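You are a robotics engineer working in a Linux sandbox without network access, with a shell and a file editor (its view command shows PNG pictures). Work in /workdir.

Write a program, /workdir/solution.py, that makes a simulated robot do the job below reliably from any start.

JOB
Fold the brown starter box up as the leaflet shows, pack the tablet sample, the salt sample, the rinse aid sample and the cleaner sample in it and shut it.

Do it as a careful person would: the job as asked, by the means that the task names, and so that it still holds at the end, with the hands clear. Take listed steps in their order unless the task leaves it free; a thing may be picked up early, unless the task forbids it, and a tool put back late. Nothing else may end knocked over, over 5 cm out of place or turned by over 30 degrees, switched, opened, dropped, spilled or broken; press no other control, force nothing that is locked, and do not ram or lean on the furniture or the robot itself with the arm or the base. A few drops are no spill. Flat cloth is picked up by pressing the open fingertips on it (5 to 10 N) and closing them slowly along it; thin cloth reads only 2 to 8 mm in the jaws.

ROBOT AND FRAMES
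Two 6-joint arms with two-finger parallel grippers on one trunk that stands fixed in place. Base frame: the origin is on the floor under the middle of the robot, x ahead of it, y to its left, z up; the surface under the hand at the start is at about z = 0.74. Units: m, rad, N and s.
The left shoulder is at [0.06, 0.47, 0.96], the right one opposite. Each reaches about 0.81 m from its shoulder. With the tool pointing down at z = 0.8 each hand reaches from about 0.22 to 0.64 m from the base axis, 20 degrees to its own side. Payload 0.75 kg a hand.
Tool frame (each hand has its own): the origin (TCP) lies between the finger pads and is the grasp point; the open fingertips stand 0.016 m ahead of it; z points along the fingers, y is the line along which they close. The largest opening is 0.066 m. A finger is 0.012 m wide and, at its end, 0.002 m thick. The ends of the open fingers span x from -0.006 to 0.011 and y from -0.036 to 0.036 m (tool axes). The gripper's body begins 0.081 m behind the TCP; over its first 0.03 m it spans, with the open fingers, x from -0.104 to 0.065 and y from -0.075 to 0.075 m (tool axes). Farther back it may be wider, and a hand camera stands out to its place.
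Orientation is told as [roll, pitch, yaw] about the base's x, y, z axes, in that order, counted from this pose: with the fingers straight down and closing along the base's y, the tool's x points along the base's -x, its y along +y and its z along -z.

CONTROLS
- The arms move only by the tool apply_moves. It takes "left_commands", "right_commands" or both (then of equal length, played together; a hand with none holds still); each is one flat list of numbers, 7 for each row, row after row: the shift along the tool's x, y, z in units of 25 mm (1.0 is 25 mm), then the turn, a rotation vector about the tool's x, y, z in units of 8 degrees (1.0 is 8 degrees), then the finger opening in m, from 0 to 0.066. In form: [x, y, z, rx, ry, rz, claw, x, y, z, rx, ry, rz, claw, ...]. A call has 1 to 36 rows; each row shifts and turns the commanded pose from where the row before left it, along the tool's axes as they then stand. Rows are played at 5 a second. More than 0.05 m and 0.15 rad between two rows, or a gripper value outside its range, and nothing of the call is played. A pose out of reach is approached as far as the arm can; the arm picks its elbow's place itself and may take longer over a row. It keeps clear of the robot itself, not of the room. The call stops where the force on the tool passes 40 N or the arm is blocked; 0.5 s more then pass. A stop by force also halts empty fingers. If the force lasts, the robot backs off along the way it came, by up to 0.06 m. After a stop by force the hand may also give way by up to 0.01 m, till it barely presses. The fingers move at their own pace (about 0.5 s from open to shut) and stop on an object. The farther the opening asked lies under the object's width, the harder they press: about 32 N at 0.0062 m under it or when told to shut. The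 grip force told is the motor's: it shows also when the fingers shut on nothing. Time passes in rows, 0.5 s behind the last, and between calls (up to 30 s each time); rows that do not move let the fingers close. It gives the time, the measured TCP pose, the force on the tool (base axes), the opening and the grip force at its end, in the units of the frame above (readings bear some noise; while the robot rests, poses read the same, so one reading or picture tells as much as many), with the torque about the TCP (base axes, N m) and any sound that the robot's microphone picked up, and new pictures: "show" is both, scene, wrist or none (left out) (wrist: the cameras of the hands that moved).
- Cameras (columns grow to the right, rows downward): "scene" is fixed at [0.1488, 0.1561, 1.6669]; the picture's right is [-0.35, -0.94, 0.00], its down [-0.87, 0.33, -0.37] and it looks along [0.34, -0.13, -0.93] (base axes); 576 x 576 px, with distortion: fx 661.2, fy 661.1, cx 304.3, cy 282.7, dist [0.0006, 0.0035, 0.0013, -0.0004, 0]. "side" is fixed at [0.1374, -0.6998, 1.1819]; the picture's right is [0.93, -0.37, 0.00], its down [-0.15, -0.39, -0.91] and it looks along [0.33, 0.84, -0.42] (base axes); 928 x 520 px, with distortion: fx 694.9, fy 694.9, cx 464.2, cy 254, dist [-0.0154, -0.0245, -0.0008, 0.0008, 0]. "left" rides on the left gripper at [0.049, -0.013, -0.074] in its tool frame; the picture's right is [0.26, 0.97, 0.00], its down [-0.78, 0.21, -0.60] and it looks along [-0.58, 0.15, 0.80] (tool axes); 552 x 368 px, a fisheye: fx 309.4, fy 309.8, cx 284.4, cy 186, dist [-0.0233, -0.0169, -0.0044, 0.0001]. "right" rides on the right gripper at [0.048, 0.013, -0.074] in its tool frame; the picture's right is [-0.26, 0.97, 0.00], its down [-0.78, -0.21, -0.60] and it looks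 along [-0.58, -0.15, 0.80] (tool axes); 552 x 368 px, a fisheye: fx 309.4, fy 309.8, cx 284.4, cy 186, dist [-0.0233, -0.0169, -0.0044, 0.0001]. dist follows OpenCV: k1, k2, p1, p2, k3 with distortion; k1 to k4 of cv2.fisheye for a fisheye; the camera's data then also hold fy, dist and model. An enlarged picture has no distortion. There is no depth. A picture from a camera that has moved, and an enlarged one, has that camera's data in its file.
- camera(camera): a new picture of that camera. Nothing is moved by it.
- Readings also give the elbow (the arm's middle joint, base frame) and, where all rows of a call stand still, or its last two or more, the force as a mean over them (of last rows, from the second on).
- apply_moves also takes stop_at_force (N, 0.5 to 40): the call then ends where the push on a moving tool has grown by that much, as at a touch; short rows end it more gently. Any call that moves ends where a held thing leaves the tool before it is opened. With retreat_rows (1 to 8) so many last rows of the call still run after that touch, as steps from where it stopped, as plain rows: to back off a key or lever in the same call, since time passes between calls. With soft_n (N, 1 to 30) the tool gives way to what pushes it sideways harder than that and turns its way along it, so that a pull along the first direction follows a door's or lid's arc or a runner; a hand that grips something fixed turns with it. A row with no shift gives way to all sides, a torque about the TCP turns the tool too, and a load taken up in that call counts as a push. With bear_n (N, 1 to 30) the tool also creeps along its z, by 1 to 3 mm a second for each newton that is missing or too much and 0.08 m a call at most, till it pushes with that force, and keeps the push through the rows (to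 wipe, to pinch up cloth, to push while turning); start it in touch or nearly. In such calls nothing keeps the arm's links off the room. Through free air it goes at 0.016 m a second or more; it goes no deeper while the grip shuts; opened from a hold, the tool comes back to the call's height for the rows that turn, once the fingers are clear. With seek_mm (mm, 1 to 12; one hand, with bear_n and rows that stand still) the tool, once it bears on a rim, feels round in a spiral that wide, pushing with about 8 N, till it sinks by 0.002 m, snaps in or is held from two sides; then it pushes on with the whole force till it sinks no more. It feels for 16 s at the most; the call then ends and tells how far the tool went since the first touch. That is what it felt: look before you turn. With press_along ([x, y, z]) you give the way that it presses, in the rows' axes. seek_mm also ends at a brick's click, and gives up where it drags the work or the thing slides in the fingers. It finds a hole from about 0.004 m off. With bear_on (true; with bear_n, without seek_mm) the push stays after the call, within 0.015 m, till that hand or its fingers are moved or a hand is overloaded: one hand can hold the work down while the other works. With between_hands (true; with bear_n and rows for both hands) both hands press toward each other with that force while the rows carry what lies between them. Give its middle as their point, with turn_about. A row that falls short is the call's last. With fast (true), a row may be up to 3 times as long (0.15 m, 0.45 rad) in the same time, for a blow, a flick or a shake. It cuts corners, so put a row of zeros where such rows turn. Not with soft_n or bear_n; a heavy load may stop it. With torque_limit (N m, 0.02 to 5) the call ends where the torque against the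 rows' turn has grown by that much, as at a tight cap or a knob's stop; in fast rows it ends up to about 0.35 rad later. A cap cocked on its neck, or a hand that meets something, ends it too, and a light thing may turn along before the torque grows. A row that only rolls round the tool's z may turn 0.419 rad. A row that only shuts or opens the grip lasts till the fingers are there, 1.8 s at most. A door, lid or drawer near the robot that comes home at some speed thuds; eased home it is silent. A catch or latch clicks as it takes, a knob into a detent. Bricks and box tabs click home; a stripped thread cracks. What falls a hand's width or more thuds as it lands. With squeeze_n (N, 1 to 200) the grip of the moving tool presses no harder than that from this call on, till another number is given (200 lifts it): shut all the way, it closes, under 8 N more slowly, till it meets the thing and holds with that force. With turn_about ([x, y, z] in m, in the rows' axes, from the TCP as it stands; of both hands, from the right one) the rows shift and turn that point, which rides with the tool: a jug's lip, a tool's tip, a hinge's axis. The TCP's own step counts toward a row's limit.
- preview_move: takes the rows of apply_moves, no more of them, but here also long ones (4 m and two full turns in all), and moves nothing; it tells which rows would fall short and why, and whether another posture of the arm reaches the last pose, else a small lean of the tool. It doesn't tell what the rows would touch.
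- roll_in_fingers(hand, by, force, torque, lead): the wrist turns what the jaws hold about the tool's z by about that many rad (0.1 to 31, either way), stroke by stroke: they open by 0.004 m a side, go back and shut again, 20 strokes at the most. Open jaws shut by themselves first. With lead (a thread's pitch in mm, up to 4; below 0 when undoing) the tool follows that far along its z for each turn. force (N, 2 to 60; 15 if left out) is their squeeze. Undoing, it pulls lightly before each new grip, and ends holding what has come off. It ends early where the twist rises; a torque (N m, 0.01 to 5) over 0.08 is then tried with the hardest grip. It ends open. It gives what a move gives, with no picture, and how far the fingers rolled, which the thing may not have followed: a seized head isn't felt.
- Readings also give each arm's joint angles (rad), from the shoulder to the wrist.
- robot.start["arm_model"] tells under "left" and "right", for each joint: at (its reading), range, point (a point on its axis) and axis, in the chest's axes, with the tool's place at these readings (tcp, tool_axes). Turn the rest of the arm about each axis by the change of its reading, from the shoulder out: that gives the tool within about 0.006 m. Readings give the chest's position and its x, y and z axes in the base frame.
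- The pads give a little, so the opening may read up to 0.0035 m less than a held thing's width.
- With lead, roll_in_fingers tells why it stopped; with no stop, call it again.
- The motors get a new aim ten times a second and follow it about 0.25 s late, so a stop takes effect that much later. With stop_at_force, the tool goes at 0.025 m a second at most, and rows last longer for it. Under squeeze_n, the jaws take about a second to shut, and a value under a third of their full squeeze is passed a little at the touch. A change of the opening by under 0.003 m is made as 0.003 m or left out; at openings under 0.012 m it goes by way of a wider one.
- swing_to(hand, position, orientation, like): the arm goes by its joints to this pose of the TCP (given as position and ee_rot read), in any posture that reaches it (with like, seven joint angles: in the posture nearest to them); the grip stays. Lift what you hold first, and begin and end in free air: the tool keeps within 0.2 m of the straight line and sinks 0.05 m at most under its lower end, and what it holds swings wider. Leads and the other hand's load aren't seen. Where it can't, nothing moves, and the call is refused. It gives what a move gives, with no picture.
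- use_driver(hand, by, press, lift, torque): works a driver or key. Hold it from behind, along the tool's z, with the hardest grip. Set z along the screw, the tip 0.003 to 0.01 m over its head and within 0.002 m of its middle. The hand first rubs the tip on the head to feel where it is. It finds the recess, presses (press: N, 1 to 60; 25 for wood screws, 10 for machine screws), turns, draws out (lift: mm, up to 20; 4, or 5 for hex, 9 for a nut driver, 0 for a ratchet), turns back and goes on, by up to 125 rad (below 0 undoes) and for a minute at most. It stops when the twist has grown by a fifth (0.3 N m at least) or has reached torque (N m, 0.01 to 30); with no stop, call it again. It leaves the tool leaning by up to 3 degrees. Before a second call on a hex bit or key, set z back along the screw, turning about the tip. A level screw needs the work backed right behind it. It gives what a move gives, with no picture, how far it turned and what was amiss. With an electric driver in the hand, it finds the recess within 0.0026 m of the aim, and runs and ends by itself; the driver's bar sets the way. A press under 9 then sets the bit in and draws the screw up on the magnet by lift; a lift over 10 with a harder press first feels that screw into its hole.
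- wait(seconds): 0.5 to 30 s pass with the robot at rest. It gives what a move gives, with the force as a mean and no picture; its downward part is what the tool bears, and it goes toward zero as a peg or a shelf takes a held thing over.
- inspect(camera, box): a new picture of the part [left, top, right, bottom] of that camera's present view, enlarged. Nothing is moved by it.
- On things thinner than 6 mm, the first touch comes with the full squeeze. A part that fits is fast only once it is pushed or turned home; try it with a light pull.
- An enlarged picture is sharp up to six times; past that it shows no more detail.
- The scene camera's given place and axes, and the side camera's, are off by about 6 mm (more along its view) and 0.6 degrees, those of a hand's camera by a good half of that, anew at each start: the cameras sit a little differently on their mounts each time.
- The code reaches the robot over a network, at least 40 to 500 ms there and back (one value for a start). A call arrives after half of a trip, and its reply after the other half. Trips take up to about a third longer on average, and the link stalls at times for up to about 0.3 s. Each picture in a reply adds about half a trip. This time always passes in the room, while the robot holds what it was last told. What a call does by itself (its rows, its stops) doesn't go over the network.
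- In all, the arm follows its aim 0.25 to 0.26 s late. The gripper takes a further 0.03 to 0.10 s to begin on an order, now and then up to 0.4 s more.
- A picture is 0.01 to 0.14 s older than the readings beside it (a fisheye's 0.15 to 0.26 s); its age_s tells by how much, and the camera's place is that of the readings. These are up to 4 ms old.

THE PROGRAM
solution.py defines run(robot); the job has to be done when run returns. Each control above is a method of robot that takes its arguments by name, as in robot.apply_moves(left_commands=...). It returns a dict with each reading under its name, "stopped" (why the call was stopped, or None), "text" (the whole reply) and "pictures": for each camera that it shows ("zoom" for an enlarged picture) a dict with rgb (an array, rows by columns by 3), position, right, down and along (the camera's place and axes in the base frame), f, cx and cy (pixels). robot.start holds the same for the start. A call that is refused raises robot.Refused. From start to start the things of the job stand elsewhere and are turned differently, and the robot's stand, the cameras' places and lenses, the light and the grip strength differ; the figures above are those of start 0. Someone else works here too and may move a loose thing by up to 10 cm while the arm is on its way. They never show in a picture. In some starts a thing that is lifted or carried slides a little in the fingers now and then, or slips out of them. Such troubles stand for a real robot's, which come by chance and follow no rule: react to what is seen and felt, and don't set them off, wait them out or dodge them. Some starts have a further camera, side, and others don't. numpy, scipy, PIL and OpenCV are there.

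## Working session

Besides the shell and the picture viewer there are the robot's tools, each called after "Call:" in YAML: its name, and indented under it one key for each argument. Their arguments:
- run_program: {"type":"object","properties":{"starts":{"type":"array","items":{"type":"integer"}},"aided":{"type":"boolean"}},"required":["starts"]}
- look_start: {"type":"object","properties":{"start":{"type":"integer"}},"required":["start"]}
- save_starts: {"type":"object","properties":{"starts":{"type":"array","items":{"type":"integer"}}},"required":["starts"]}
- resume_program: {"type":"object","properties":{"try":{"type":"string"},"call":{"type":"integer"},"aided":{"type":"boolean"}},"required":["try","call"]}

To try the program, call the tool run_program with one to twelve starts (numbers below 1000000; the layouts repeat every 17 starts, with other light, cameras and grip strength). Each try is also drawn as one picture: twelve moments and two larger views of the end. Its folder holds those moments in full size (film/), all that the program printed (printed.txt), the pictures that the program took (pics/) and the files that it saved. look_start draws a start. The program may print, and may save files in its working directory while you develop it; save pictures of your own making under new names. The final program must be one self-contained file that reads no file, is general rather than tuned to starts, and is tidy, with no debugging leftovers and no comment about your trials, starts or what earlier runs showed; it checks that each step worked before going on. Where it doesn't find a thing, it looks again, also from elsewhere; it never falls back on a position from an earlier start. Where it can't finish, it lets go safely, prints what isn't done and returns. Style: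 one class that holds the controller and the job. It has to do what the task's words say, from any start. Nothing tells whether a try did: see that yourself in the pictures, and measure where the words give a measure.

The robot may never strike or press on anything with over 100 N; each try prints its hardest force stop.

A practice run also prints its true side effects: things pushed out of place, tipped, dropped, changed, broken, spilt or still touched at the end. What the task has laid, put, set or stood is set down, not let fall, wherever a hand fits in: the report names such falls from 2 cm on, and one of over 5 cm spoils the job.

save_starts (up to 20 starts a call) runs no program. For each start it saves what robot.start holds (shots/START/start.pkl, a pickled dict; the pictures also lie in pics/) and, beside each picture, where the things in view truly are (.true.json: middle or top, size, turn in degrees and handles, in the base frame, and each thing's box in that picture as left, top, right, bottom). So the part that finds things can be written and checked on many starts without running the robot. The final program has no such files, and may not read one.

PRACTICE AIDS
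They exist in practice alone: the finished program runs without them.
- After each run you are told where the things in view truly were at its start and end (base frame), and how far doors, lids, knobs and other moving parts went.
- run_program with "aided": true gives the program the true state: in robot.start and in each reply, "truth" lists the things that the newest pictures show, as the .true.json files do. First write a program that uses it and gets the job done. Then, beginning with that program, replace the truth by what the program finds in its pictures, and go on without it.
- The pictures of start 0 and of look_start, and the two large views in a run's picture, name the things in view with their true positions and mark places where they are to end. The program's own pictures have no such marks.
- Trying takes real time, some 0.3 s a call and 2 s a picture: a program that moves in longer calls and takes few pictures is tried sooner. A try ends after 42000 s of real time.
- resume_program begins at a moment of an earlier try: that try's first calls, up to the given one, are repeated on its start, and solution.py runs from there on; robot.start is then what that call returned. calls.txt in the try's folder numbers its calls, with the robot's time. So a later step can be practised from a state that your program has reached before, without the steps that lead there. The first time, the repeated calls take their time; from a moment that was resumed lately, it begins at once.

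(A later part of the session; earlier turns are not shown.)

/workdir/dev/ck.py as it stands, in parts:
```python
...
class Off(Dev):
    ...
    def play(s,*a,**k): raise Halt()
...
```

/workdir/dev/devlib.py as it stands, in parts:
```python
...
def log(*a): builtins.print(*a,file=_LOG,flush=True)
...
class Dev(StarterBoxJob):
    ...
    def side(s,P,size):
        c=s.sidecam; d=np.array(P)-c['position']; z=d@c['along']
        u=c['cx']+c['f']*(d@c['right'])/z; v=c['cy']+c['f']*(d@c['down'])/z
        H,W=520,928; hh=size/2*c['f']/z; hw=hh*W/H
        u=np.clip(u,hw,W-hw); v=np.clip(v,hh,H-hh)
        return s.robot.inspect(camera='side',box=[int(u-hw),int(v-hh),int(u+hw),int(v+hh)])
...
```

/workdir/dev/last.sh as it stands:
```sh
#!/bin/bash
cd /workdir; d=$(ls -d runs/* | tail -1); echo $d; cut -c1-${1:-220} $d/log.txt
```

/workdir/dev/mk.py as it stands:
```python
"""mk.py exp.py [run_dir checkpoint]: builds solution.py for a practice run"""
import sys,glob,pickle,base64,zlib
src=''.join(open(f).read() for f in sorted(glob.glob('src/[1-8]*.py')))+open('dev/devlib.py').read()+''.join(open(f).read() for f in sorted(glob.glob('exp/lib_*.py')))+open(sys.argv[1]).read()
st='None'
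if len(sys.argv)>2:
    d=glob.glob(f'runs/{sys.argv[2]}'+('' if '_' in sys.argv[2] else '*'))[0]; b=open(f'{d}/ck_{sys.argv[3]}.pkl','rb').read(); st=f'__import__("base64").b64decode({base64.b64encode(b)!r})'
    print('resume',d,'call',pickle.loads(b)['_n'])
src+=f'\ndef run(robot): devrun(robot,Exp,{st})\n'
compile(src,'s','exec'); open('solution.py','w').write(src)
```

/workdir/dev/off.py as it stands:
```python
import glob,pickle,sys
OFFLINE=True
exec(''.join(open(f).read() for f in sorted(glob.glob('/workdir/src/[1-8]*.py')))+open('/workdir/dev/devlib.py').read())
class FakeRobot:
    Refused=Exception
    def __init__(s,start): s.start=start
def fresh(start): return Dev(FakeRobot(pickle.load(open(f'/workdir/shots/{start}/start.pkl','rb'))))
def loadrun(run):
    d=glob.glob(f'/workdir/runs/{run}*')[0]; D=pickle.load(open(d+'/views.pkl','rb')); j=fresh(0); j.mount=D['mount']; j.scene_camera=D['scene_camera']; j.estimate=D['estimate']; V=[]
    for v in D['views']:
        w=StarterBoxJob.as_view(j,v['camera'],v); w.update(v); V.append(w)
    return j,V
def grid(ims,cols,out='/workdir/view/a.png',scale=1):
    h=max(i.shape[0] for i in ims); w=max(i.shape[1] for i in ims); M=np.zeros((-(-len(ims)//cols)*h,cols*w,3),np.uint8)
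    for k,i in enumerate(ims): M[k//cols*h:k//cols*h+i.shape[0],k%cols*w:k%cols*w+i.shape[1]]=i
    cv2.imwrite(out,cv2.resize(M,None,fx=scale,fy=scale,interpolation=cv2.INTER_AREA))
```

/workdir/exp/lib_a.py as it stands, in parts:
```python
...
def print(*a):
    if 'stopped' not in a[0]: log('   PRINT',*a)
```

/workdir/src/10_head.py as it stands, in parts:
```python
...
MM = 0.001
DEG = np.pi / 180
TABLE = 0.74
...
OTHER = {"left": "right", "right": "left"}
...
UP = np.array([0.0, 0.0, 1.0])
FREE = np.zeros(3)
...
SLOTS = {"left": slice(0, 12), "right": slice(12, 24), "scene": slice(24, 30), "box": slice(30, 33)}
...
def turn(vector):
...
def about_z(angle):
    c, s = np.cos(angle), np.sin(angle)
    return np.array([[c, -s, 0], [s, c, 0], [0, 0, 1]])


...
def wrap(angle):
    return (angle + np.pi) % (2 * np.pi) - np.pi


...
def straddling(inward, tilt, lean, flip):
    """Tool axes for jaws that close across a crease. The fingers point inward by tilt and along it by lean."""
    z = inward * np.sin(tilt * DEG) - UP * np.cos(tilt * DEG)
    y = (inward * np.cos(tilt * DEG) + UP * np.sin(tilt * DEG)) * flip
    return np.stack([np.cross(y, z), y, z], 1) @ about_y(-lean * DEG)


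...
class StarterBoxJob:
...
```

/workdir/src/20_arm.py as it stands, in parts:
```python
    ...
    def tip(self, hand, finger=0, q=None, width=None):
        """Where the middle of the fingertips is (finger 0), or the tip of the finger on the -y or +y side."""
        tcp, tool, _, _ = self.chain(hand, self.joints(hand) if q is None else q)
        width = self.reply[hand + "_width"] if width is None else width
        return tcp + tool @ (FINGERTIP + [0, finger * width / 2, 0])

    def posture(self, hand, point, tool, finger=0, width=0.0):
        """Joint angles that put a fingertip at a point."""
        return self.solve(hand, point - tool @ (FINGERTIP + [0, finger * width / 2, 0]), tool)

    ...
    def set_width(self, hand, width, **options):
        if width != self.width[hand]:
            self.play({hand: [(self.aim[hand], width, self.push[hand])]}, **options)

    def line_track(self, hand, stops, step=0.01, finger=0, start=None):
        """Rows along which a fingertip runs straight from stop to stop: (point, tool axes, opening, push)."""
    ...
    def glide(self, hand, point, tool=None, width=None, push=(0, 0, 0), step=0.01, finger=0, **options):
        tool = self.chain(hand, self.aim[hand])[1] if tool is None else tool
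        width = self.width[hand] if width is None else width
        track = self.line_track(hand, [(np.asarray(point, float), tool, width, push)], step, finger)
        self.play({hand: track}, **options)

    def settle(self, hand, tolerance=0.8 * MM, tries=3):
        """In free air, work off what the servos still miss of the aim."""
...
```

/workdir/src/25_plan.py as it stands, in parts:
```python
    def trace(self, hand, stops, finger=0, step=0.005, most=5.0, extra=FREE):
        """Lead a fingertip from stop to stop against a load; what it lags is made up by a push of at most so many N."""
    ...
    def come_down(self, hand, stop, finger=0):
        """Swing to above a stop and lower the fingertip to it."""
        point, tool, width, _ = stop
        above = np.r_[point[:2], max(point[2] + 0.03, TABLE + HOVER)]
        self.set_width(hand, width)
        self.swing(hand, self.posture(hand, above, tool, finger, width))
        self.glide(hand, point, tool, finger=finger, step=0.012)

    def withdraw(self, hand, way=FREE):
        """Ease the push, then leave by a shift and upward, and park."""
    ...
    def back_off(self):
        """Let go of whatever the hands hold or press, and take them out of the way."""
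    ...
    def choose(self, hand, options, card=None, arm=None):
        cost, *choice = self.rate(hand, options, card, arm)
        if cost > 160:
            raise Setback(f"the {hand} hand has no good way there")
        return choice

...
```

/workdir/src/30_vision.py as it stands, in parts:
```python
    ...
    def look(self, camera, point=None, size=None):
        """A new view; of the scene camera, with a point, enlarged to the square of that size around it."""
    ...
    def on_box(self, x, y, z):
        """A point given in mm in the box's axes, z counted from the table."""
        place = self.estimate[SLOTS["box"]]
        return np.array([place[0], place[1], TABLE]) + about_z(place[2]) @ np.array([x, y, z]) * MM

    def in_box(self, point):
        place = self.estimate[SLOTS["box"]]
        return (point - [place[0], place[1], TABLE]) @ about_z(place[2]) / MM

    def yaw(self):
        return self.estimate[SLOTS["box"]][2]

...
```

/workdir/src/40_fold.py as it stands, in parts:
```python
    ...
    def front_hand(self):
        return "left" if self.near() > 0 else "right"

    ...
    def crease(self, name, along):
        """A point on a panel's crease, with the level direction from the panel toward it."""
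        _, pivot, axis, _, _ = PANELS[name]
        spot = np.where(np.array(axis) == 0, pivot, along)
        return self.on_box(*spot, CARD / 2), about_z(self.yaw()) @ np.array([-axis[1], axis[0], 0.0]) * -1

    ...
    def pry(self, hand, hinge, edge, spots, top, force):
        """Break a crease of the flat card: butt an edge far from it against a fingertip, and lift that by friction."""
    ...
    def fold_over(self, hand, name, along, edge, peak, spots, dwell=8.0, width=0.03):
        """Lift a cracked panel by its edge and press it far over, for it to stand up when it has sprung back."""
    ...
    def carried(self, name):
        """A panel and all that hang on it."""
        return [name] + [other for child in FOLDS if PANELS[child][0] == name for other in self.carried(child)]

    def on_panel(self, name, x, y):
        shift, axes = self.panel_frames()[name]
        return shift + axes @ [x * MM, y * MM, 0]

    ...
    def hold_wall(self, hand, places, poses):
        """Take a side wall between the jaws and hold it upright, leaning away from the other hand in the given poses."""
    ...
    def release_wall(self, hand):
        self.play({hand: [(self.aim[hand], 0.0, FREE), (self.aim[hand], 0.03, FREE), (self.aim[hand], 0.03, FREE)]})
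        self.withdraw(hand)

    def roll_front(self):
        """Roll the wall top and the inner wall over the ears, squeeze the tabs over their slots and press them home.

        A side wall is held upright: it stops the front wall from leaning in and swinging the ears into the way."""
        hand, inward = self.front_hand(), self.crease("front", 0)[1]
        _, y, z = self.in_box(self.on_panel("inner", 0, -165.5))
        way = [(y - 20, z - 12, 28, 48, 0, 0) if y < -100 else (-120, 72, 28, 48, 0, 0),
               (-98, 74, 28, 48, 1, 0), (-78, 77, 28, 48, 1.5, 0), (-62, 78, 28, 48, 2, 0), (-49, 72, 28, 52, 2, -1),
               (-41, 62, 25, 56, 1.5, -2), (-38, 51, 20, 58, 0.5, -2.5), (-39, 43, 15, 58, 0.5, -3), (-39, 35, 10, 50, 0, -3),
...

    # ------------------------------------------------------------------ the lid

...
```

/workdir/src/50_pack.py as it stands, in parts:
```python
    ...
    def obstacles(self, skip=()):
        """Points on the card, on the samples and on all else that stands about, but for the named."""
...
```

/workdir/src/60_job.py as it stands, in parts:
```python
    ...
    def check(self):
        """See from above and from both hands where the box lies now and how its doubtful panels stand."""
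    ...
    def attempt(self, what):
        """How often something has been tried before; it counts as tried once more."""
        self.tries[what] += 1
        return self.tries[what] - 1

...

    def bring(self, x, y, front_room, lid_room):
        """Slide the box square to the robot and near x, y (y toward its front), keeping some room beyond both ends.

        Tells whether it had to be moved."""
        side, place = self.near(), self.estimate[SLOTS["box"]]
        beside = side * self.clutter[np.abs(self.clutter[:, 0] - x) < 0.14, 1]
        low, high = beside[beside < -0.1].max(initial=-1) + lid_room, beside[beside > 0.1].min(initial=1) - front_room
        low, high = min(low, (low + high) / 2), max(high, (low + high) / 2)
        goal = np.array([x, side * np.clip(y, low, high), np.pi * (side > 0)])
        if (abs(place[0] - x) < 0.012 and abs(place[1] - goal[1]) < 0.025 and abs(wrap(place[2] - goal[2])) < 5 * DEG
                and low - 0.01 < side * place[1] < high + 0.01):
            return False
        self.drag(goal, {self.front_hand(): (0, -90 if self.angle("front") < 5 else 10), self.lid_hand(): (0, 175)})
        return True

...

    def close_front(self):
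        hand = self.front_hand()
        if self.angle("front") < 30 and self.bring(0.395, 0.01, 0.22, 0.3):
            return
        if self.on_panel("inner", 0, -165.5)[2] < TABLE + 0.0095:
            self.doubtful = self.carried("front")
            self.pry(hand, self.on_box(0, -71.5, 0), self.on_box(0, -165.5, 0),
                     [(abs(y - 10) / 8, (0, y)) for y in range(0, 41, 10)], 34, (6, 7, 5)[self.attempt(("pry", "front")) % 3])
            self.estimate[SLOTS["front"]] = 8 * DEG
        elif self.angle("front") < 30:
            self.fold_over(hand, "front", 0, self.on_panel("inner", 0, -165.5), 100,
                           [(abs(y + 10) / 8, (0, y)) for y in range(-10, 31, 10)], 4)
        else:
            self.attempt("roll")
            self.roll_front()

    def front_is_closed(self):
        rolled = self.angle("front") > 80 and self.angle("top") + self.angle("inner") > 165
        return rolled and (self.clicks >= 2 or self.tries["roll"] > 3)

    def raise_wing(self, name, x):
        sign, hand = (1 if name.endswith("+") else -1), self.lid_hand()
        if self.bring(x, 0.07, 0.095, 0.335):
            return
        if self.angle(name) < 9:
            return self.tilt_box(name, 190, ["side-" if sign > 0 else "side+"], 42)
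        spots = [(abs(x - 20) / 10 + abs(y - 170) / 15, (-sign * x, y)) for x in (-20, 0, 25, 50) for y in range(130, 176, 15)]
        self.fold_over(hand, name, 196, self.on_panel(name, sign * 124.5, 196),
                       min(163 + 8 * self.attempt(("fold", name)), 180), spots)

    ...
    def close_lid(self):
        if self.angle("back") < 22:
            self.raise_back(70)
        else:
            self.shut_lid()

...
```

```bash
cd /workdir; for s in 1 2 4 5 6 8 9 12 13 15; do echo -n "$s: "; grep -m1 roll_front runs/104_start$s/log.txt | cut -c1-200; done; grep -h raise_back runs/094_start{0,10,16}/log.txt runs/104_start{4,9,12,15}/log.txt | cut -c1-220; grep -n "def hold_tray" -A 22 runs/094_start0/solution.py
```

```text
1: 18 c618 t1182 roll_front | held inner44 top98 front89 side+90 rear+78 ear-90 ear+90 side-90 rear-78 => front52 top57 inner64 side+89 ear+87 side-90 ear-88 @397,15,-179 d[-3, 3, 1]
2: 17 c602 t1001 roll_front | held inner47 top98 front88 side+90 rear+77 ear+90 ear-90 side-90 rear-76 => front90 top70 inner106 side+90 ear+90 side-88 ear-90  
4: 18 c603 t956 roll_front | held inner47 top98 front88 side+90 rear+77 ear-90 ear+90 side-90 rear-76 => front89 top81 inner98 side+90 ear+90 side-89 ear-90 @399,12,180 d[-3, 2, 1]
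5: 17 c615 t1027 roll_front | l15 held inner47 top98 front88 side-90 rear-75 ear+90 ear-90 side+90 rear+79 => front51 top56 inner64 side+88 ear+86 side-89 ear-87 @398,-108,2 d[-3, -2, -1]
6: 18 c612 t951 roll_front | held inner46 top98 front88 side+90 rear+76 ear-90 ear+90 side-90 rear-77 => front90 top70 inner106 side+89 ear+90 side-90 ear-90 @402,11,180 d[-1, 3, 1]
8: 19 c644 t1060 roll_front | held inner50 top98 front88 side+90 rear+78 ear-90 ear+90 side-90 rear-77 => front90 top70 inner106 side+89 ear+90 side-90 ear-90 @404,13,-179 d[-2, 3, 1]
9: 19 c624 t985 roll_front | held inner48 top98 front88 side-90 rear-81 ear+90 ear-90 side+90 rear+78 => front89 top81 inner98 side+90 ear+90 side-89 ear-90 @401,-16,-1 d[-6, -3, -1]
12: 17 c593 t986 roll_front | held inner45 top98 front88 side+90 rear+76 ear-90 ear+90 side-90 rear-79 => front89 top81 inner98 side+89 ear+90 side-89 ear-90 @398,16,180 d[-3, 3, 0]
13: 19 c632 t1255 roll_front | held top98 front89 inner60 side-92 rear-80 ear+90 ear-90 side+90 rear+80 BACKOFF => front52 top56 inner62 side+88 ear+86 side-88 ear-86 @407,-41,-175 d[3, -10, 3]
15: 18 c629 t1157 roll_front | held inner48 top98 front88 side+90 rear+76 ear-90 ear+90 side-90 rear-80 => front89 top80 inner98 side+89 ear+90 side-89 ear-90 @401,63,180 d[-2, 3, 0]
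31 c955 t1524 raise_back | r51[0, 0, 0, 21] held wing+93 rear+88 flap60 back73 held wing+91 lid6 rear+86 flap59 back49 => back32 flap59 rear+83 rear-82  
37 c1134 t1893 raise_back | r54[0, 0, 0, 23] held wing+92 rear+88 flap58 back73 held wing+92 lid5 rear+86 flap57 back51 => back32 flap57 side+89 rear+82 rear-82  
34 c1096 t1978 raise_back | held wing-90 rear-87 lid6 rear+89 held wing-89 rear-85 lid3 rear+88 flap64 => back27 rear+86 rear-81 wing-89 @383,-58,1 d[-1, -6, 1]
35 c1060 t1642 raise_back | held wing+90 rear+84 lid34 rear-84 held wing+89 rear+83 lid20 rear-86 flap66 => back15 lid14 wing+89 rear-78 @392,63,177 d[2, 8, -3]
36 c1104 t1703 raise_back | held wing+90 lid22 rear+87 flap36 back63 held wing+88 lid25 rear+85 flap53 back47 => back25 flap53 rear+81 rear-80 @392,68,177 d[0, 5, 0]
35 c1127 t1735 raise_back | held wing-92 rear-87 lid6 rear+87 flap64 held wing-91 rear-85 lid4 rear+87 flap64 => back26 rear+84 wing-92 @381,-55,0 d[0, -6, 2]
33 c1017 t1675 raise_back | held wing+89 rear+85 lid33 rear-86 held wing+88 rear+83 lid18 rear-88 flap65 => back16 lid14 wing+88 rear-82 @389,60,178 d[1, 7, -2]
34 c1062 t1739 raise_back | held wing+85 lid23 rear+87 rear-88 flap58 held wing+85 lid26 rear+85 rear-87 flap57 => back26 flap57 rear+81 wing+85 rear-86 @391,65,176 d[2, 5, -2]
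35 c1113 t2017 raise_back | held wing+96 rear+66 lid68 flap49 back11 held wing+93 rear+68 lid53 flap53 back4 => lid29 flap53 rear+68 wing+93  
36 c1159 t2094 raise_back | held wing+94 rear+70 lid73 flap34 back13 held wing+93 rear+72 lid63 flap52 back2 => lid34 rear+72 @386,95,177 d[-3, 0, -1]
37 c1206 t2173 raise_back | held wing+94 rear+76 lid69 flap14 back18 held wing+92 rear+78 lid54 flap32 back11 => back5 lid28 flap33 rear+78 @384,98,176 d[-2, 3, -1]
38 c1253 t2252 raise_back | held wing+91 rear+85 lid44 flap18 back44 held wing+90 lid41 rear+81 flap32 back27 => back18 lid31  
39 c1281 t2297 raise_back | BACKOFF => back9 lid38 flap46  
1242:    def hold_tray(self):
1243-        """Take a side wall between the jaws, with the hand leaning out of the lid's way."""
1244-        hand, options = self.front_hand(), []
1245-        for name in ("side+", "side-"):
1246-            hinge, inward = self.crease(name, -18)
1247-            for flip in (1, -1):
1248-                for lean in range(-46, 47, 4):
1249-                    tool = straddling(inward, 0, lean, flip)
1250-                    toward_lid = tool[:, 2] @ about_z(self.yaw())[:, 1]
1251-                    if toward_lid > 0.3:
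1252-                        options.append((abs(toward_lid - 0.55) * 40, 0, [(hinge + UP * 0.029, tool, 0.03, FREE)]))
1253-        _, stops, poses = self.choose(hand, options, self.obstacles(["side+", "side-"]))
1254-        point, tool, width, _ = stops[0]
1255-        self.come_down(hand, (point + UP * 0.03, tool, width, FREE))
1256-        self.settle(hand)
1257-        self.glide(hand, point)
1258-        self.set_width(hand, 0.0, squeeze_n=200)
1259-        self.glide(hand, point, push=-UP * 9)
1260-        return poses
1261-
1262-    def raise_back(self, top):
1263-        """Lift the lid by a wing, which turns between the pads, till the back wall's crease has given way."""
1264-        hand, options, kept = self.lid_hand(), [], self.estimate.copy()
```

```bash
cd /workdir && ls runs/104_start6 | grep -v ck_; sed -n '585,600p' runs/104_start6/calls.txt | cut -c1-260
```

```text
calls.txt
film
film.png
log.txt
pics
printed.txt
solution.py
views.pkl
585 916.3 s apply_moves
586 917.5 s apply_moves
587 919.3 s apply_moves
588 920.2 s apply_moves
589 921.0 s apply_moves
590 921.8 s apply_moves
591 923.1 s apply_moves
592 924.3 s apply_moves
593 925.5 s apply_moves
594 926.6 s apply_moves
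595 927.8 s apply_moves
596 929.0 s apply_moves
597 931.1 s apply_moves
598 933.2 s swing_to
599 934.6 s apply_moves
600 937.2 s apply_moves
```

```bash
cd /workdir && python3 - <<'E'
s=open('/workdir/src/40_fold.py').read()
a=s.index("    def roll_front(self):"); b=s.index("    # ------------------------------------------------------------------ the lid")
new='''    def is_rolled(self, least):
        return self.angle("top") + self.angle("inner") > least

    def rolling_stops(self):
        """The inner finger's way over the front wall and down: y, z, tilt, opening, and its push ahead and up."""
        inward = self.crease("front", 0)[1]
        if self.is_rolled(70):
            # A rolled wall that has sprung back is first righted by the outer finger.
            first = min(self.angle("front"), 84)
            way = [(-29.5 - radius * np.cos(angle * DEG), 42 + max(5, radius * np.sin(angle * DEG)), 45, 60, 0, 0)
                   for radius, angle in zip((50, 38, 38, 38), (first - 18, *np.linspace(first - 4, 84, 3)))]
            way += [(-37, 56, 25, 45, 0.5, 0), (-39, 43, 14, 40, 0.5, -2), (-39, 35, 8, 39, 0, -3)]
        else:
            _, y, z = self.in_box(self.on_panel("inner", 0, -165.5))
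            way = [(min(y - 20, -112), min(z - 12, 72), 28, 48, 0, 0), (-98, 74, 28, 48, 1, 0), (-78, 77, 28, 48, 1.5, 0),
                   (-62, 78, 28, 48, 2, 0), (-49, 72, 28, 52, 2, -1), (-41, 62, 25, 56, 1.5, -2),
                   (-38, 51, 20, 58, 0.5, -2.5), (-39, 43, 15, 58, 0.5, -3), (-39, 35, 10, 50, 0, -3)]
        way += [(-39, 27, 3, 39, 0, -3), (-40, 19, -5, 37, 0, -2), (-42, 13, -12, 37, 0, -1)]
        options = [(abs(lean) / 12, flip,
                    [(self.on_box(0, y, z), straddling(inward, tilt, lean, flip), width * MM, inward * on + UP * up)
                     for y, z, tilt, width, on, up in way]) for flip in (1, -1) for lean in range(-18, 19, 6)]
        return self.choose(self.front_hand(), options, self.obstacles(self.carried("front")))

    def roll_front(self):
        """Roll the wall top and the inner wall over the ears, squeeze the tabs over their slots and press them home.

        A side wall is held upright: it stops the front wall from leaning in and swinging the ears into the way."""
        hand, inward = self.front_hand(), self.crease("front", 0)[1]
        finger, stops, poses = self.rolling_stops()
        self.hold_wall(OTHER[hand], (15, 25), poses)
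        self.doubtful = [*self.carried("side+"), *self.carried("side-"), *self.carried("front")]
        self.come_down(hand, stops[0], finger)
        self.play({hand: [(self.aim[hand], stops[0][2], FREE)]}, squeeze_n=200)
        self.trace(hand, stops[1:], finger)
        # A hard squeeze takes the tabs over their slots; they sink in as it is eased.
        for tilt, order, squeeze, depth in self.CLAMP:
            tool = turn(np.cross(inward, UP) * (tilt + 12) * DEG) @ stops[-1][1]
            point = self.on_box(0, -73, 47) + straddling(inward, tilt, 0, 1)[:, 2] * depth * MM
            goal = self.posture(hand, point, tool, -finger, max(order, 0.011))
            self.play({hand: [(q, order, FREE) for q in np.linspace(self.aim[hand], goal, 4)[[1, 2, 3, 3, 3]]]},
                      squeeze_n=squeeze)
            self.note_clamp(hand, (tilt, order, squeeze))
        tool = turn(np.cross(inward, UP) * 8 * DEG) @ stops[-1][1]
        wall = self.tip(hand) * [1, 1, 0] + UP * TABLE - inward * 0.001
        self.set_width(hand, 0.025, squeeze_n=200)
        self.note_clamp(hand, "open")
        self.play({hand: self.line_track(hand, [(wall + UP * height, tool, 0.025, FREE) for height in (0.025, 0.06)])})
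        self.set_width(hand, 0.0)
        self.settle(hand)
        self.glide(hand, wall + UP * 0.05, step=0.003)
        for force in (6, 12, 18, 24, 28):
            self.play({hand: [(self.aim[hand], 0.0, -UP * force)] * 3})
            self.note_clamp(hand, force)
            if self.clicks >= 2:
                break
        for name, angle in (("side+", 89), ("side-", 89), ("ear+", 90), ("ear-", 90), ("front", 90), ("top", 80), ("inner", 99)):
            self.estimate[SLOTS[name]] = angle * DEG
        self.withdraw(hand)
        self.release_wall(OTHER[hand])

    CLAMP = ((-12, 0.03, 200, 32), (-8, 0.025, 200, 32), (-4, 0, 200, 32), (-4, 0, 200, 32), (-4, 0, 10, 32), (-4, 0, 4, 32))

    def note_clamp(self, hand, tilt):
        pass

'''
s=s[:a]+new+s[b:]
open('/workdir/src/40_fold.py','w').write(s)
s=open('/workdir/src/60_job.py').read()
a=s.index("    def close_front(self):"); b=s.index("    def raise_wing")
new='''    def close_front(self):
        hand = self.front_hand()
        if self.bring(0.395, 0.01, 0.22, 0.3, 0.03 if self.is_rolled(70) or self.angle("front") > 30 else 0.012):
            return
        if self.is_rolled(70) or self.angle("front") > 30:
            self.attempt("roll")
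            self.roll_front()
        elif self.on_panel("inner", 0, -165.5)[2] < TABLE + 0.0095:
            self.doubtful = self.carried("front")
            self.pry(hand, self.on_box(0, -71.5, 0), self.on_box(0, -165.5, 0),
                     [(abs(y - 10) / 8, (0, y)) for y in range(0, 41, 10)], 34, (6, 7, 5)[self.attempt(("pry", "front")) % 3])
            self.estimate[SLOTS["front"]] = 8 * DEG
        else:
            self.fold_over(hand, "front", 0, self.on_panel("inner", 0, -165.5), 100,
                           [(abs(y + 10) / 8, (0, y)) for y in range(-10, 31, 10)], 4)

    def front_is_closed(self):
        return self.angle("front") > 80 and self.is_rolled(165) and (self.clicks >= 2 or self.tries["roll"] > 4)

'''
s=s[:a]+new+s[b:]
s=s.replace("def bring(self, x, y, front_room, lid_room):","def bring(self, x, y, front_room, lid_room, slack=0.012):").replace('''(abs(place[0] - x) < 0.012 and abs(place[1] - goal[1]) < 0.025 and abs(wrap(place[2] - goal[2])) < 5 * DEG
                and low - 0.01 < side * place[1] < high + 0.01):''','''(abs(place[0] - x) < slack and abs(place[1] - goal[1]) < 2 * slack and abs(wrap(place[2] - goal[2])) < 7.5 * slack
                and low - slack < side * place[1] < high + slack):''')
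open('/workdir/src/60_job.py','w').write(s)
E
cat > exp/a.py <<'E'
class Exp(Base):
    verbose=0; only=('front','top','inner')
    def note_clamp(s,h,t):
        s.look('scene',s.on_box(0,-70,30),.25); T=s.robot.T
        f,a,b=[T[k]['now']*DEG for k in('front','top','inner')]
        y=-71.5-45*np.cos(f)-7*np.cos(f+a)-45*np.cos(f+a+b); z=1.5+45*np.sin(f)+7*np.sin(f+a)+45*np.sin(f+a+b)
        log(t,'w%.1f'%(s.reply[h+'_width']*1e3),'g%.0f'%s.reply[h+'_grip_force'],[T[k]['now'] for k in('front','top','inner')],'tab %.1f %.1f'%(y,z),'box',s.in_box(np.array(T['box']['centre'])+np.r_[s.gauge,0]).round(0),'tips',s.in_box(s.tip(h,1)).round(0)[1:],s.in_box(s.tip(h,-1)).round(0)[1:],'F',np.round(s.reply[h+'_contact_force']))
    def main(s):
        try: s.close_front()
        except Setback: s.back_off()
        s.check()
E
python3 dev/mk.py exp/a.py 104_start6 17
```

```text
resume runs/104_start6 call 552
```

Call:
resume_program:
  try: "104_start6"
  call: 552
  aided: true

```text
start 6: the program ran to its end; ended at 952 s after 71 calls; force stops 0; side effects: none; picture: runs/105_start6/film.png
truly, at the start (base frame, m): brown starter box middle [0.399, 0.09, 0.741], turned 160.0 degrees; tablet sample middle [0.622, 0.137, 0.749], turned 44.0 degrees; brown starter box inside top [0.399, 0.089, 0.743], turned 160.0 degrees; salt sample middle [0.639, 0.243, 0.749], turned -158.0 degrees; rinse aid sample middle [0.593, -0.091, 0.749], turned 31.0 degrees; cleaner sample middle [0.556, -0.172, 0.749], turned 140.0 degrees; brown starter box left lid wing middle [0.432, -0.12, 0.741], turned to 0.0 degrees (shut 90.0, open 0.0); brown starter box lid flap middle [0.306, -0.161, 0.741], turned to 0.0 degrees (shut 90.0, open 0.0); brown starter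 box lid middle [0.335, -0.082, 0.741], turned to -0.0 degrees (shut 90.0, open 0.0); brown starter box left back ear middle [0.473, -0.037, 0.741], turned to 0.0 degrees (shut 90.0, open 0.0); brown starter box back wall middle [0.366, 0.002, 0.741], turned to -0.0 degrees (shut 90.0, open 0.0); brown starter box right lid wing middle [0.237, -0.048, 0.741], turned to 0.0 degrees (shut 90.0, open 0.0); brown starter box left side middle [0.506, 0.05, 0.741], turned to 0.0 degrees (shut 90.0, open 0.0); brass hose adapter middle [0.358, 0.312, 0.759], turned -90.0 degrees; brown starter box right back ear middle [0.26, 0.042, 0.741], turned to 0.0 degrees (shut 90.0, open 0.0); brown starter box right front ear middle [0.326, 0.221, 0.741], turned to -0.0 degrees (shut 90.0, open 0.0)
truly, at the end (base frame, m): brown starter box middle [0.404, 0.013, 0.742], turned 180.0 degrees; tablet sample middle [0.622, 0.137, 0.749], turned 44.0 degrees; brown starter box inside top [0.404, 0.012, 0.743], turned 180.0 degrees; salt sample middle [0.639, 0.243, 0.749], turned -158.0 degrees; rinse aid sample middle [0.593, -0.091, 0.749], turned 31.0 degrees; cleaner sample middle [0.581, -0.175, 0.749], turned 133.0 degrees; green flow restrictor middle [0.353, 0.43, 0.746], turned -90.0 degrees; yellow strainer middle [0.348, 0.375, 0.75], turned -90.0 degrees; brass hose adapter middle [0.358, 0.312, 0.759], turned -90.0 degrees; bamboo tray middle [0.423, -0.463, 0.751], turned -90.0 degrees; orange coil middle [0.446, 0.411, 0.755], turned -95.0 degrees; blue coil middle [0.446, 0.329, 0.755], turned -83.0 degrees; inlet valve body middle [0.452, 0.54, 0.765], turned -90.0 degrees; brown starter box lid flap middle [0.404, -0.254, 0.742], turned to 0.0 degrees (shut 90.0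, open 0.0); black yoke middle [0.533, 0.37, 0.75], turned -86.0 degrees; brown starter box right lid wing middle [0.3, -0.172, 0.742], turned to 1.2 degrees (shut 90.0, open 0.0)
truly, parts that move: brown starter box left lid wing turns from 90 (shut) to 0 (open) degrees: 0 at the start, 0 to 5.2 on the way, 1.4 at the end; brown starter box lid flap turns from 90 (shut) to 0 (open) degrees: 0 at the start, 0 to 0 on the way, 0 at the end; brown starter box lid turns from 90 (shut) to 0 (open) degrees: -0 at the start, -0.1 to 1.4 on the way, -0 at the end; brown starter box left back ear turns from 90 (shut) to 0 (open) degrees: 0 at the start, -30.9 to 136 on the way, 77.2 at the end; brown starter box back wall turns from 90 (shut) to 0 (open) degrees: -0 at the start, -0.3 to 11.3 on the way, -0 at the end; brown starter box right lid wing turns from 90 (shut) to 0 (open) degrees: 0 at the start, 0 to 2.4 on the way, 1.2 at the end; brown starter box left side turns from 90 (shut) to 0 (open) degrees: 0 at the start, 0 to 147.4 on the way, 89.5 at the end; brown starter box right back ear turns from 90 (shut) to 0 (open) degrees: 0 at the start, -65.3 to 131.3 on the way, 76 at the end
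```

```bash
cd /workdir && dev/last.sh 200
```

```text
runs/105_start6
   STOP call 578 stopped in row 4 (left hand): the held thing left the tool; the commanded p
(-12, 0.03, 200) w28.9 g2 [89.5, 97.6, 56.0] tab -44.6 5.5 box [ 0. -2.  1.] tips [-78.  19.] [-49.  13.] F [ 3. -5.  8.]
   STOP call 581 stopped in row 3 (left hand): the held thing left the tool; the commanded p
(-8, 0.025, 200) w24.9 g0 [88.3, 87.3, 71.5] tab -48.3 5.6 box [-1. -2.  1.] tips [-77.  17.] [-52.  13.] F [ 4. -4.  5.]
(-4, 0, 200) w8.6 g25 [90.4, 69.4, 110.7] tab -65.0 3.9 box [ 0. -2.  1.] tips [-74.  16.] [-65.  15.] F [ 14. -14.  -3.]
(-4, 0, 200) w8.6 g24 [90.4, 69.4, 110.7] tab -65.0 3.9 box [ 0. -2.  2.] tips [-74.  16.] [-66.  15.] F [ 12. -13.  -4.]
(-4, 0, 10) w9.0 g11 [90.4, 69.7, 110.4] tab -65.0 3.9 box [ 0. -2.  2.] tips [-74.  16.] [-65.  15.] F [ 8. -9. -4.]
(-4, 0, 4) w9.5 g5 [89.9, 71.0, 109.1] tab -65.0 3.8 box [ 0. -2.  2.] tips [-75.  16.] [-65.  16.] F [ 8. -9. -4.]
open w25.5 g0 [89.7, 70.0, 107.9] tab -63.3 4.0 box [ 0. -2.  2.] tips [-83.  17.] [-57.  15.] F [ 2. -2. -0.]
6 w0.0 g23 [89.6, 70.3, 106.9] tab -62.7 4.0 box [ 0. -2.  2.] tips [-70.  48.] [-70.  48.] F [ 3. -3. 10.]
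12 w0.0 g22 [89.6, 70.6, 106.5] tab -62.6 3.9 box [ 0. -2.  2.] tips [-70.  48.] [-70.  48.] F [ 5. -6. 17.]
18 w0.0 g23 [89.6, 70.8, 106.2] tab -62.6 3.9 box [ 0. -2.  2.] tips [-70.  48.] [-70.  48.] F [ 3. -4. 24.]
24 w0.0 g23 [89.5, 70.9, 106.0] tab -62.5 3.9 box [ 0. -2.  2.] tips [-70.  48.] [-70.  48.] F [ 3. -2. 32.]
28 w0.0 g22 [89.5, 71.0, 105.8] tab -62.4 3.9 box [ 0. -2.  2.] tips [-70.  48.] [-70.  48.] F [ 6. -5. 37.]
17 c623 t952 roll_front | held inner46 top98 front88 => front90 top70 inner106 side+90 ear+90 side-90 ear-90  
```

```bash
cd /workdir && sed -i 's/^    CLAMP = .*/    CLAMP = ((-12, 0.03, 200, 32), (-6, 0.025, 200, 32), (0, 0, 200, 32), (0, 0, 200, 32), (-6, 0, 200, 32), (-12, 0, 200, 32), (-16, 0, 200, 32), (-20, 0, 200, 32), (-20, 0, 10, 32), (-20, 0, 4, 32))/' src/40_fold.py && python3 dev/mk.py exp/a.py 104_start6 17
```

```text
resume runs/104_start6 call 552
```

Call:
resume_program:
  try: "104_start6"
  call: 552
  aided: true

```text
start 6: the program ran to its end; ended at 956 s after 73 calls; force stops 0; side effects: none; picture: runs/106_start6/film.png
truly, at the start (base frame, m): brown starter box middle [0.399, 0.09, 0.741], turned 160.0 degrees; tablet sample middle [0.622, 0.137, 0.749], turned 44.0 degrees; brown starter box inside top [0.399, 0.089, 0.743], turned 160.0 degrees; salt sample middle [0.639, 0.243, 0.749], turned -158.0 degrees; rinse aid sample middle [0.593, -0.091, 0.749], turned 31.0 degrees; cleaner sample middle [0.556, -0.172, 0.749], turned 140.0 degrees; brown starter box left lid wing middle [0.432, -0.12, 0.741], turned to 0.0 degrees (shut 90.0, open 0.0); brown starter box lid flap middle [0.306, -0.161, 0.741], turned to 0.0 degrees (shut 90.0, open 0.0); brown starter box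 lid middle [0.335, -0.082, 0.741], turned to -0.0 degrees (shut 90.0, open 0.0); brown starter box left back ear middle [0.473, -0.037, 0.741], turned to 0.0 degrees (shut 90.0, open 0.0); brown starter box back wall middle [0.366, 0.002, 0.741], turned to -0.0 degrees (shut 90.0, open 0.0); brown starter box right lid wing middle [0.237, -0.048, 0.741], turned to 0.0 degrees (shut 90.0, open 0.0); brown starter box left side middle [0.506, 0.05, 0.741], turned to 0.0 degrees (shut 90.0, open 0.0); brass hose adapter middle [0.358, 0.312, 0.759], turned -90.0 degrees; brown starter box right back ear middle [0.26, 0.042, 0.741], turned to 0.0 degrees (shut 90.0, open 0.0); brown starter box right front ear middle [0.326, 0.221, 0.741], turned to -0.0 degrees (shut 90.0, open 0.0)
truly, at the end (base frame, m): brown starter box middle [0.401, 0.014, 0.742], turned -180.0 degrees; tablet sample middle [0.622, 0.137, 0.749], turned 44.0 degrees; brown starter box inside top [0.401, 0.012, 0.743], turned -180.0 degrees; salt sample middle [0.639, 0.243, 0.749], turned -158.0 degrees; rinse aid sample middle [0.593, -0.091, 0.749], turned 31.0 degrees; cleaner sample middle [0.581, -0.175, 0.749], turned 133.0 degrees; green flow restrictor middle [0.353, 0.43, 0.746], turned -90.0 degrees; yellow strainer middle [0.348, 0.375, 0.75], turned -90.0 degrees; brass hose adapter middle [0.358, 0.312, 0.759], turned -90.0 degrees; bamboo tray middle [0.423, -0.463, 0.751], turned -90.0 degrees; orange coil middle [0.446, 0.411, 0.755], turned -95.0 degrees; blue coil middle [0.446, 0.329, 0.755], turned -83.0 degrees; inlet valve body middle [0.452, 0.54, 0.765], turned -90.0 degrees; brown starter box lid flap middle [0.403, -0.254, 0.742], turned to 0.0 degrees (shut 90.0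, open 0.0); black yoke middle [0.533, 0.37, 0.75], turned -86.0 degrees; brown starter box right lid wing middle [0.298, -0.173, 0.742], turned to 1.2 degrees (shut 90.0, open 0.0)
truly, parts that move: brown starter box left lid wing turns from 90 (shut) to 0 (open) degrees: 0 at the start, 0 to 0 on the way, 0 at the end; brown starter box lid flap turns from 90 (shut) to 0 (open) degrees: 0 at the start, 0 to 0 on the way, 0 at the end; brown starter box lid turns from 90 (shut) to 0 (open) degrees: -0 at the start, -0 to -0 on the way, -0 at the end; brown starter box left back ear turns from 90 (shut) to 0 (open) degrees: 0 at the start, 0 to 77.2 on the way, 77.2 at the end; brown starter box back wall turns from 90 (shut) to 0 (open) degrees: -0 at the start, -0.4 to 0.8 on the way, 0 at the end; brown starter box right lid wing turns from 90 (shut) to 0 (open) degrees: 0 at the start, 0 to 1.3 on the way, 1.2 at the end; brown starter box left side turns from 90 (shut) to 0 (open) degrees: 0 at the start, 0 to 90.1 on the way, 89.9 at the end; brown starter box right back ear turns from 90 (shut) to 0 (open) degrees: 0 at the start, 0 to 76 on the way, 76 at the end
```

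```bash
cd /workdir && dev/last.sh 200
```

```text
runs/106_start6
(-12, 0.03, 200) w31.4 g1 [90.4, 97.4, 51.0] tab -40.9 7.1 box [ 2. -2.  1.] tips [-77.  21.] [-46.  15.] F [ 10. -14.  -2.]
   STOP call 581 stopped in row 3 (left hand): the held thing left the tool; the commanded p
(-6, 0.025, 200) w24.0 g2 [90.4, 97.7, 56.8] tab -45.2 4.8 box [ 2. -2.  1.] tips [-75.  19.] [-51.  16.] F [ 4. -4.  9.]
(0, 0, 200) w8.3 g33 [90.0, 70.2, 109.9] tab -65.0 3.9 box [ 2. -1.  1.] tips [-73.  17.] [-65.  17.] F [ 12. -12.   0.]
(0, 0, 200) w8.3 g33 [90.0, 70.2, 109.9] tab -65.0 3.9 box [ 2. -1.  2.] tips [-73.  18.] [-65.  18.] F [ 10. -11.  -0.]
(-6, 0, 200) w8.8 g33 [90.5, 76.7, 103.7] tab -65.0 3.1 box [ 2. -2.  1.] tips [-74.  18.] [-65.  17.] F [-10.  11.   6.]
   TEXT call 590 heard: click, click
(-12, 0, 200) w10.7 g33 [90.6, 80.5, 100.0] tab -65.0 2.6 box [ 2. -2.  2.] tips [-76.  18.] [-66.  16.] F [-3.  4.  6.]
(-16, 0, 200) w12.5 g33 [90.6, 81.7, 98.8] tab -65.0 2.4 box [ 2. -3.  2.] tips [-78.  19.] [-66.  16.] F [-11.  11.   6.]
(-20, 0, 200) w14.4 g33 [90.6, 82.9, 97.7] tab -65.0 2.3 box [ 3. -4.  2.] tips [-81.  21.] [-67.  16.] F [-10.  13.   6.]
(-20, 0, 10) w15.2 g13 [90.5, 82.9, 97.7] tab -65.0 2.3 box [ 3. -4.  2.] tips [-82.  21.] [-67.  16.] F [-10.  12.   7.]
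(-20, 0, 4) w15.9 g6 [90.5, 82.9, 97.6] tab -64.9 2.3 box [ 3. -4.  2.] tips [-82.  20.] [-67.  15.] F [-8.  9.  6.]
open w25.0 g0 [89.4, 82.4, 96.6] tab -63.8 2.5 box [ 3. -4.  2.] tips [-87.  22.] [-63.  13.] F [ 6. -8. -1.]
6 w0.0 g26 [89.4, 82.4, 96.6] tab -63.8 2.5 box [ 3. -3.  2.] tips [-79.  42.] [-79.  42.] F [-2.  2.  3.]
17 c625 t956 roll_front | held inner45 top98 front88 => front89 top82 inner97 side+90 ear+90 side-90 ear-90 @400,11,-180 d[-3, 3, 1]
```

```bash
cd /workdir && python3 - <<'E'
s=open('/workdir/src/40_fold.py').read()
a=s.index("        # A hard squeeze takes the tabs over"); b=s.index("    # ------------------------------------------------------------------ the lid")
new='''
        def clamp(tilt, order):
            tool = turn(np.cross(inward, UP) * (tilt + 12) * DEG) @ stops[-1][1]
            point = self.on_box(0, -73, 47) + straddling(inward, tilt, 0, 1)[:, 2] * 0.032
            goal = self.posture(hand, point, tool, -finger, max(order, 0.011))
            self.play({hand: [(q, order, FREE) for q in np.linspace(self.aim[hand], goal, 4)[[1, 2, 3, 3, 3]]]})
            return tool

        # The squeeze takes the tabs over their slots; tilting the shut jaws then drags the inner wall down.
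        upright = [clamp(*setting) for setting in ((-12, 0.03), (-6, 0.025), (1, 0), (1, 0))][-1]
        wall = self.tip(hand) * [1, 1, 0] + UP * TABLE - inward * 0.001
        for tilt in (-6, -12, -16, -20):
            if self.clicks < 2:
                clamp(tilt, 0)
                self.note_clamp(hand, tilt)
        self.set_width(hand, 0.03)
        self.play({hand: self.line_track(hand, [(wall + UP * height, upright, 0.03, FREE) for height in (0.025, 0.06)])})
        if self.clicks < 2:
            self.set_width(hand, 0.0)
            self.settle(hand)
            self.glide(hand, wall + UP * 0.05, step=0.003)
            for force in (6, 12, 18, 24):
                if self.clicks < 2:
                    self.play({hand: [(self.aim[hand], 0.0, -UP * force)] * 3})
        for name, angle in (("side+", 89), ("side-", 89), ("ear+", 90), ("ear-", 90), ("front", 90), ("top", 80), ("inner", 99)):
            self.estimate[SLOTS[name]] = angle * DEG
        self.withdraw(hand)
        self.release_wall(OTHER[hand])

    def note_clamp(self, hand, tilt):
        pass

'''
s=s[:a]+new+s[b:]
open('/workdir/src/40_fold.py','w').write(s)
E
cat > /tmp/v.py <<'E'
exec(open('/workdir/dev/off.py').read())
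ims=[]
for run,lo,hi in (('104_start15',1085,1113),('104_start4',1035,1060),('094_start0',925,955)):
    j,V=loadrun(run)
    vs=[v for v in V if lo<v['n']<hi and v['camera']=='scene']
    print(run,[(v['n'],{k:v['T'][k]['now'] for k in('back','lid','flap','rear+','rear-','side+','side-')}) for v in vs[:1]])
    ims.append(cv2.resize(vs[0]['rgb'][:,:,::-1],(440,440)))
grid(ims,3)
E
python3 /tmp/v.py
```

```text
104_start15 [(1092, {'back': 10.6, 'lid': 67.6, 'flap': 48.8, 'rear+': 65.9, 'rear-': 79.5, 'side+': 88.3, 'side-': 88.9})]
104_start4 [(1039, {'back': -0.0, 'lid': 34.3, 'flap': 66.1, 'rear+': 84.2, 'rear-': 84.5, 'side+': 88.5, 'side-': 88.7})]
094_start0 [(934, {'back': 73.2, 'lid': 1.3, 'flap': 60.5, 'rear+': 88.0, 'rear-': 76.7, 'side+': 88.6, 'side-': 91.3})]
```

View /workdir/view/a.png

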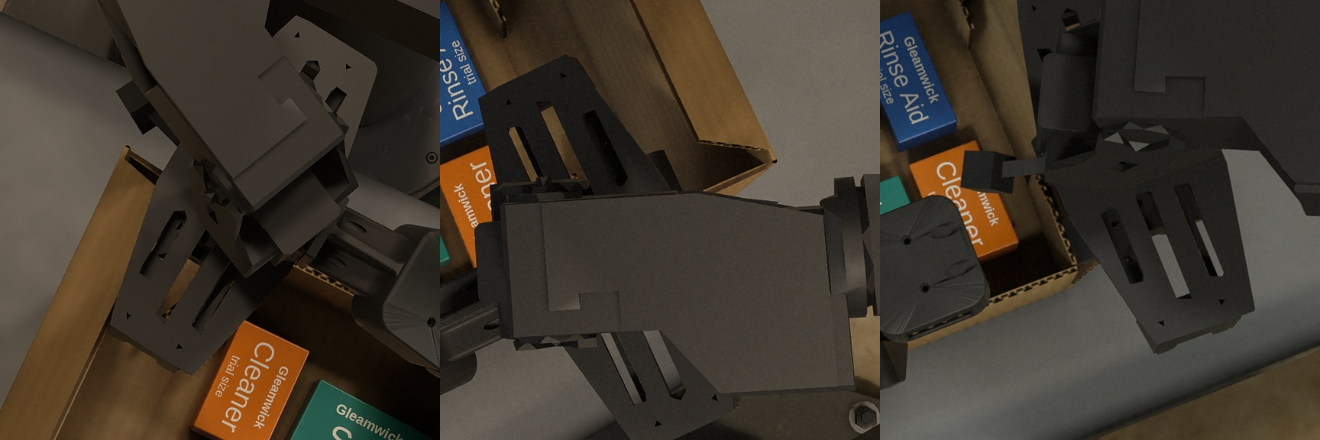

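```bash
cd /workdir && cat > exp/b.py <<'E'
class Exp(Base):
    verbose=0; aided=False
    def trace(s,hand,stops,finger=0,step=.005,most=5.0,extra=FREE):
        for st in stops:
            extra=StarterBoxJob.trace(s,hand,[st],finger,step,most,extra)
            s.look('scene',s.on_box(0,70,30),.4); f=dict(s.robot.fresh); s.look(OTHER[hand]); f.update(s.robot.fresh)
            if s.sidecam: s.side(s.on_box(0,80,40),.3); f.update(s.robot.fresh)
            T=s.robot.T
            log(s.in_box(st[0]).round(0),'lag',((st[0]-s.tip(hand,finger))@about_z(s.yaw())/MM).round(0),'w%.1f g%.0f'%(s.reply[hand+'_width']*1e3,s.reply[hand+'_grip_force']),'q',np.degrees(s.aim[hand]).round().astype(int),{k:round(f[k]['now']) for k in('back','lid','rear+','rear-','side+','side-','flap') if k in f},'box',s.in_box(np.array(T['box']['centre'])+np.r_[s.gauge,0]).round(0),T['box']['yaw'],T['box']['tilt'])
        return extra
    def main(s):
        try: s.close_lid()
        except Setback: s.back_off()
        s.check()
E
python3 dev/mk.py exp/b.py 104_start4 34
```

```text
resume runs/104_start4 call 1012
```

Call:
resume_program:
  try: "104_start4"
  call: 1012
  aided: true

```text
start 4: the program ran to its end; ended at 1643 s after 68 calls; force stops 0; side effects: none; picture: runs/107_start4/film.png
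truly, at the start (base frame, m): brown starter box middle [0.368, -0.049, 0.741], turned 151.0 degrees; tablet sample middle [0.554, 0.244, 0.749], turned 157.0 degrees; brown starter box inside top [0.367, -0.05, 0.743], turned 151.0 degrees; salt sample middle [0.619, 0.115, 0.749], turned 91.0 degrees; rinse aid sample middle [0.547, -0.094, 0.749], turned 59.0 degrees; cleaner sample middle [0.665, -0.121, 0.749], turned 89.0 degrees; brown starter box right front ear middle [0.315, 0.091, 0.741], turned to -0.0 degrees (shut 90.0, open 0.0); brown starter box inner wall middle [0.438, 0.079, 0.741], turned to 0.0 degrees (shut 90.0, open 0.0); brown starter box wall top middle [0.426, 0.057, 0.741], turned to 0.0 degrees (shut 90.0, open 0.0); brass hose adapter middle [0.358, 0.312, 0.759], turned -90.0 degrees; brown starter box front wall middle [0.413, 0.034, 0.741], turned to -0.0 degrees (shut 90.0, open 0.0); blue coil middle [0.446, 0.329, 0.755], turned -83.0 degrees; brown starter box back wall middle [0.322, -0.131, 0.741], turned to -0.0 degrees (shut 90.0, open 0.0); brown starter box right side middle [0.268, 0.006, 0.741], turned to 0.0 degrees (shut 90.0, open 0.0); yellow strainer middle [0.348, 0.375, 0.75], turned -90.0 degrees; brown starter box lid middle [0.28, -0.209, 0.741], turned to 0.0 degrees (shut 90.0, open 0.0)
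truly, at the end (base frame, m): brown starter box middle [0.391, 0.064, 0.741], turned 177.0 degrees; tablet sample middle [0.423, 0.085, 0.752], turned 87.0 degrees; brown starter box inside top [0.391, 0.062, 0.743], turned 177.0 degrees; salt sample middle [0.361, 0.091, 0.752], turned 86.0 degrees; rinse aid sample middle [0.422, 0.025, 0.752], turned -3.0 degrees; cleaner sample middle [0.353, 0.033, 0.752], turned -4.0 degrees; green flow restrictor middle [0.353, 0.43, 0.746], turned -90.0 degrees; yellow strainer middle [0.348, 0.375, 0.75], turned -90.0 degrees; brass hose adapter middle [0.358, 0.312, 0.759], turned -90.0 degrees; bamboo tray middle [0.423, -0.463, 0.751], turned -90.0 degrees; orange coil middle [0.446, 0.411, 0.755], turned -95.0 degrees; blue coil middle [0.446, 0.329, 0.755], turned -83.0 degrees; inlet valve body middle [0.452, 0.54, 0.765], turned -90.0 degrees; brown starter box lid flap middle [0.379, -0.163, 0.84], turned to 66.1 degrees (shut 90.0, open 0.0); black yoke middle [0.533, 0.37, 0.75], turned -86.0 degrees; steel plunger middle [0.433, 0.688, 0.765], turned -90.0 degrees
truly, parts that move: brown starter box right front ear turns from 90 (shut) to 0 (open) degrees: -0 at the start, -73 to 124.5 on the way, 89.9 at the end; brown starter box inner wall turns from 90 (shut) to 0 (open) degrees: 0 at the start, -1.4 to 109.9 on the way, 98.3 at the end; brown starter box wall top turns from 90 (shut) to 0 (open) degrees: 0 at the start, 0 to 97.9 on the way, 80.6 at the end; brown starter box front wall turns from 90 (shut) to 0 (open) degrees: -0 at the start, -0 to 90.7 on the way, 89.4 at the end; brown starter box back wall turns from 90 (shut) to 0 (open) degrees: -0 at the start, -1.3 to 23.2 on the way, 18.2 at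 the end; brown starter box right side turns from 90 (shut) to 0 (open) degrees: 0 at the start, 0 to 159 on the way, 88.6 at the end; brown starter box lid turns from 90 (shut) to 0 (open) degrees: 0 at the start, -0.1 to 36.6 on the way, 12 at the end; brown starter box right back ear turns from 90 (shut) to 0 (open) degrees: 0 at the start, -72.9 to 132.5 on the way, 77 at the end
```

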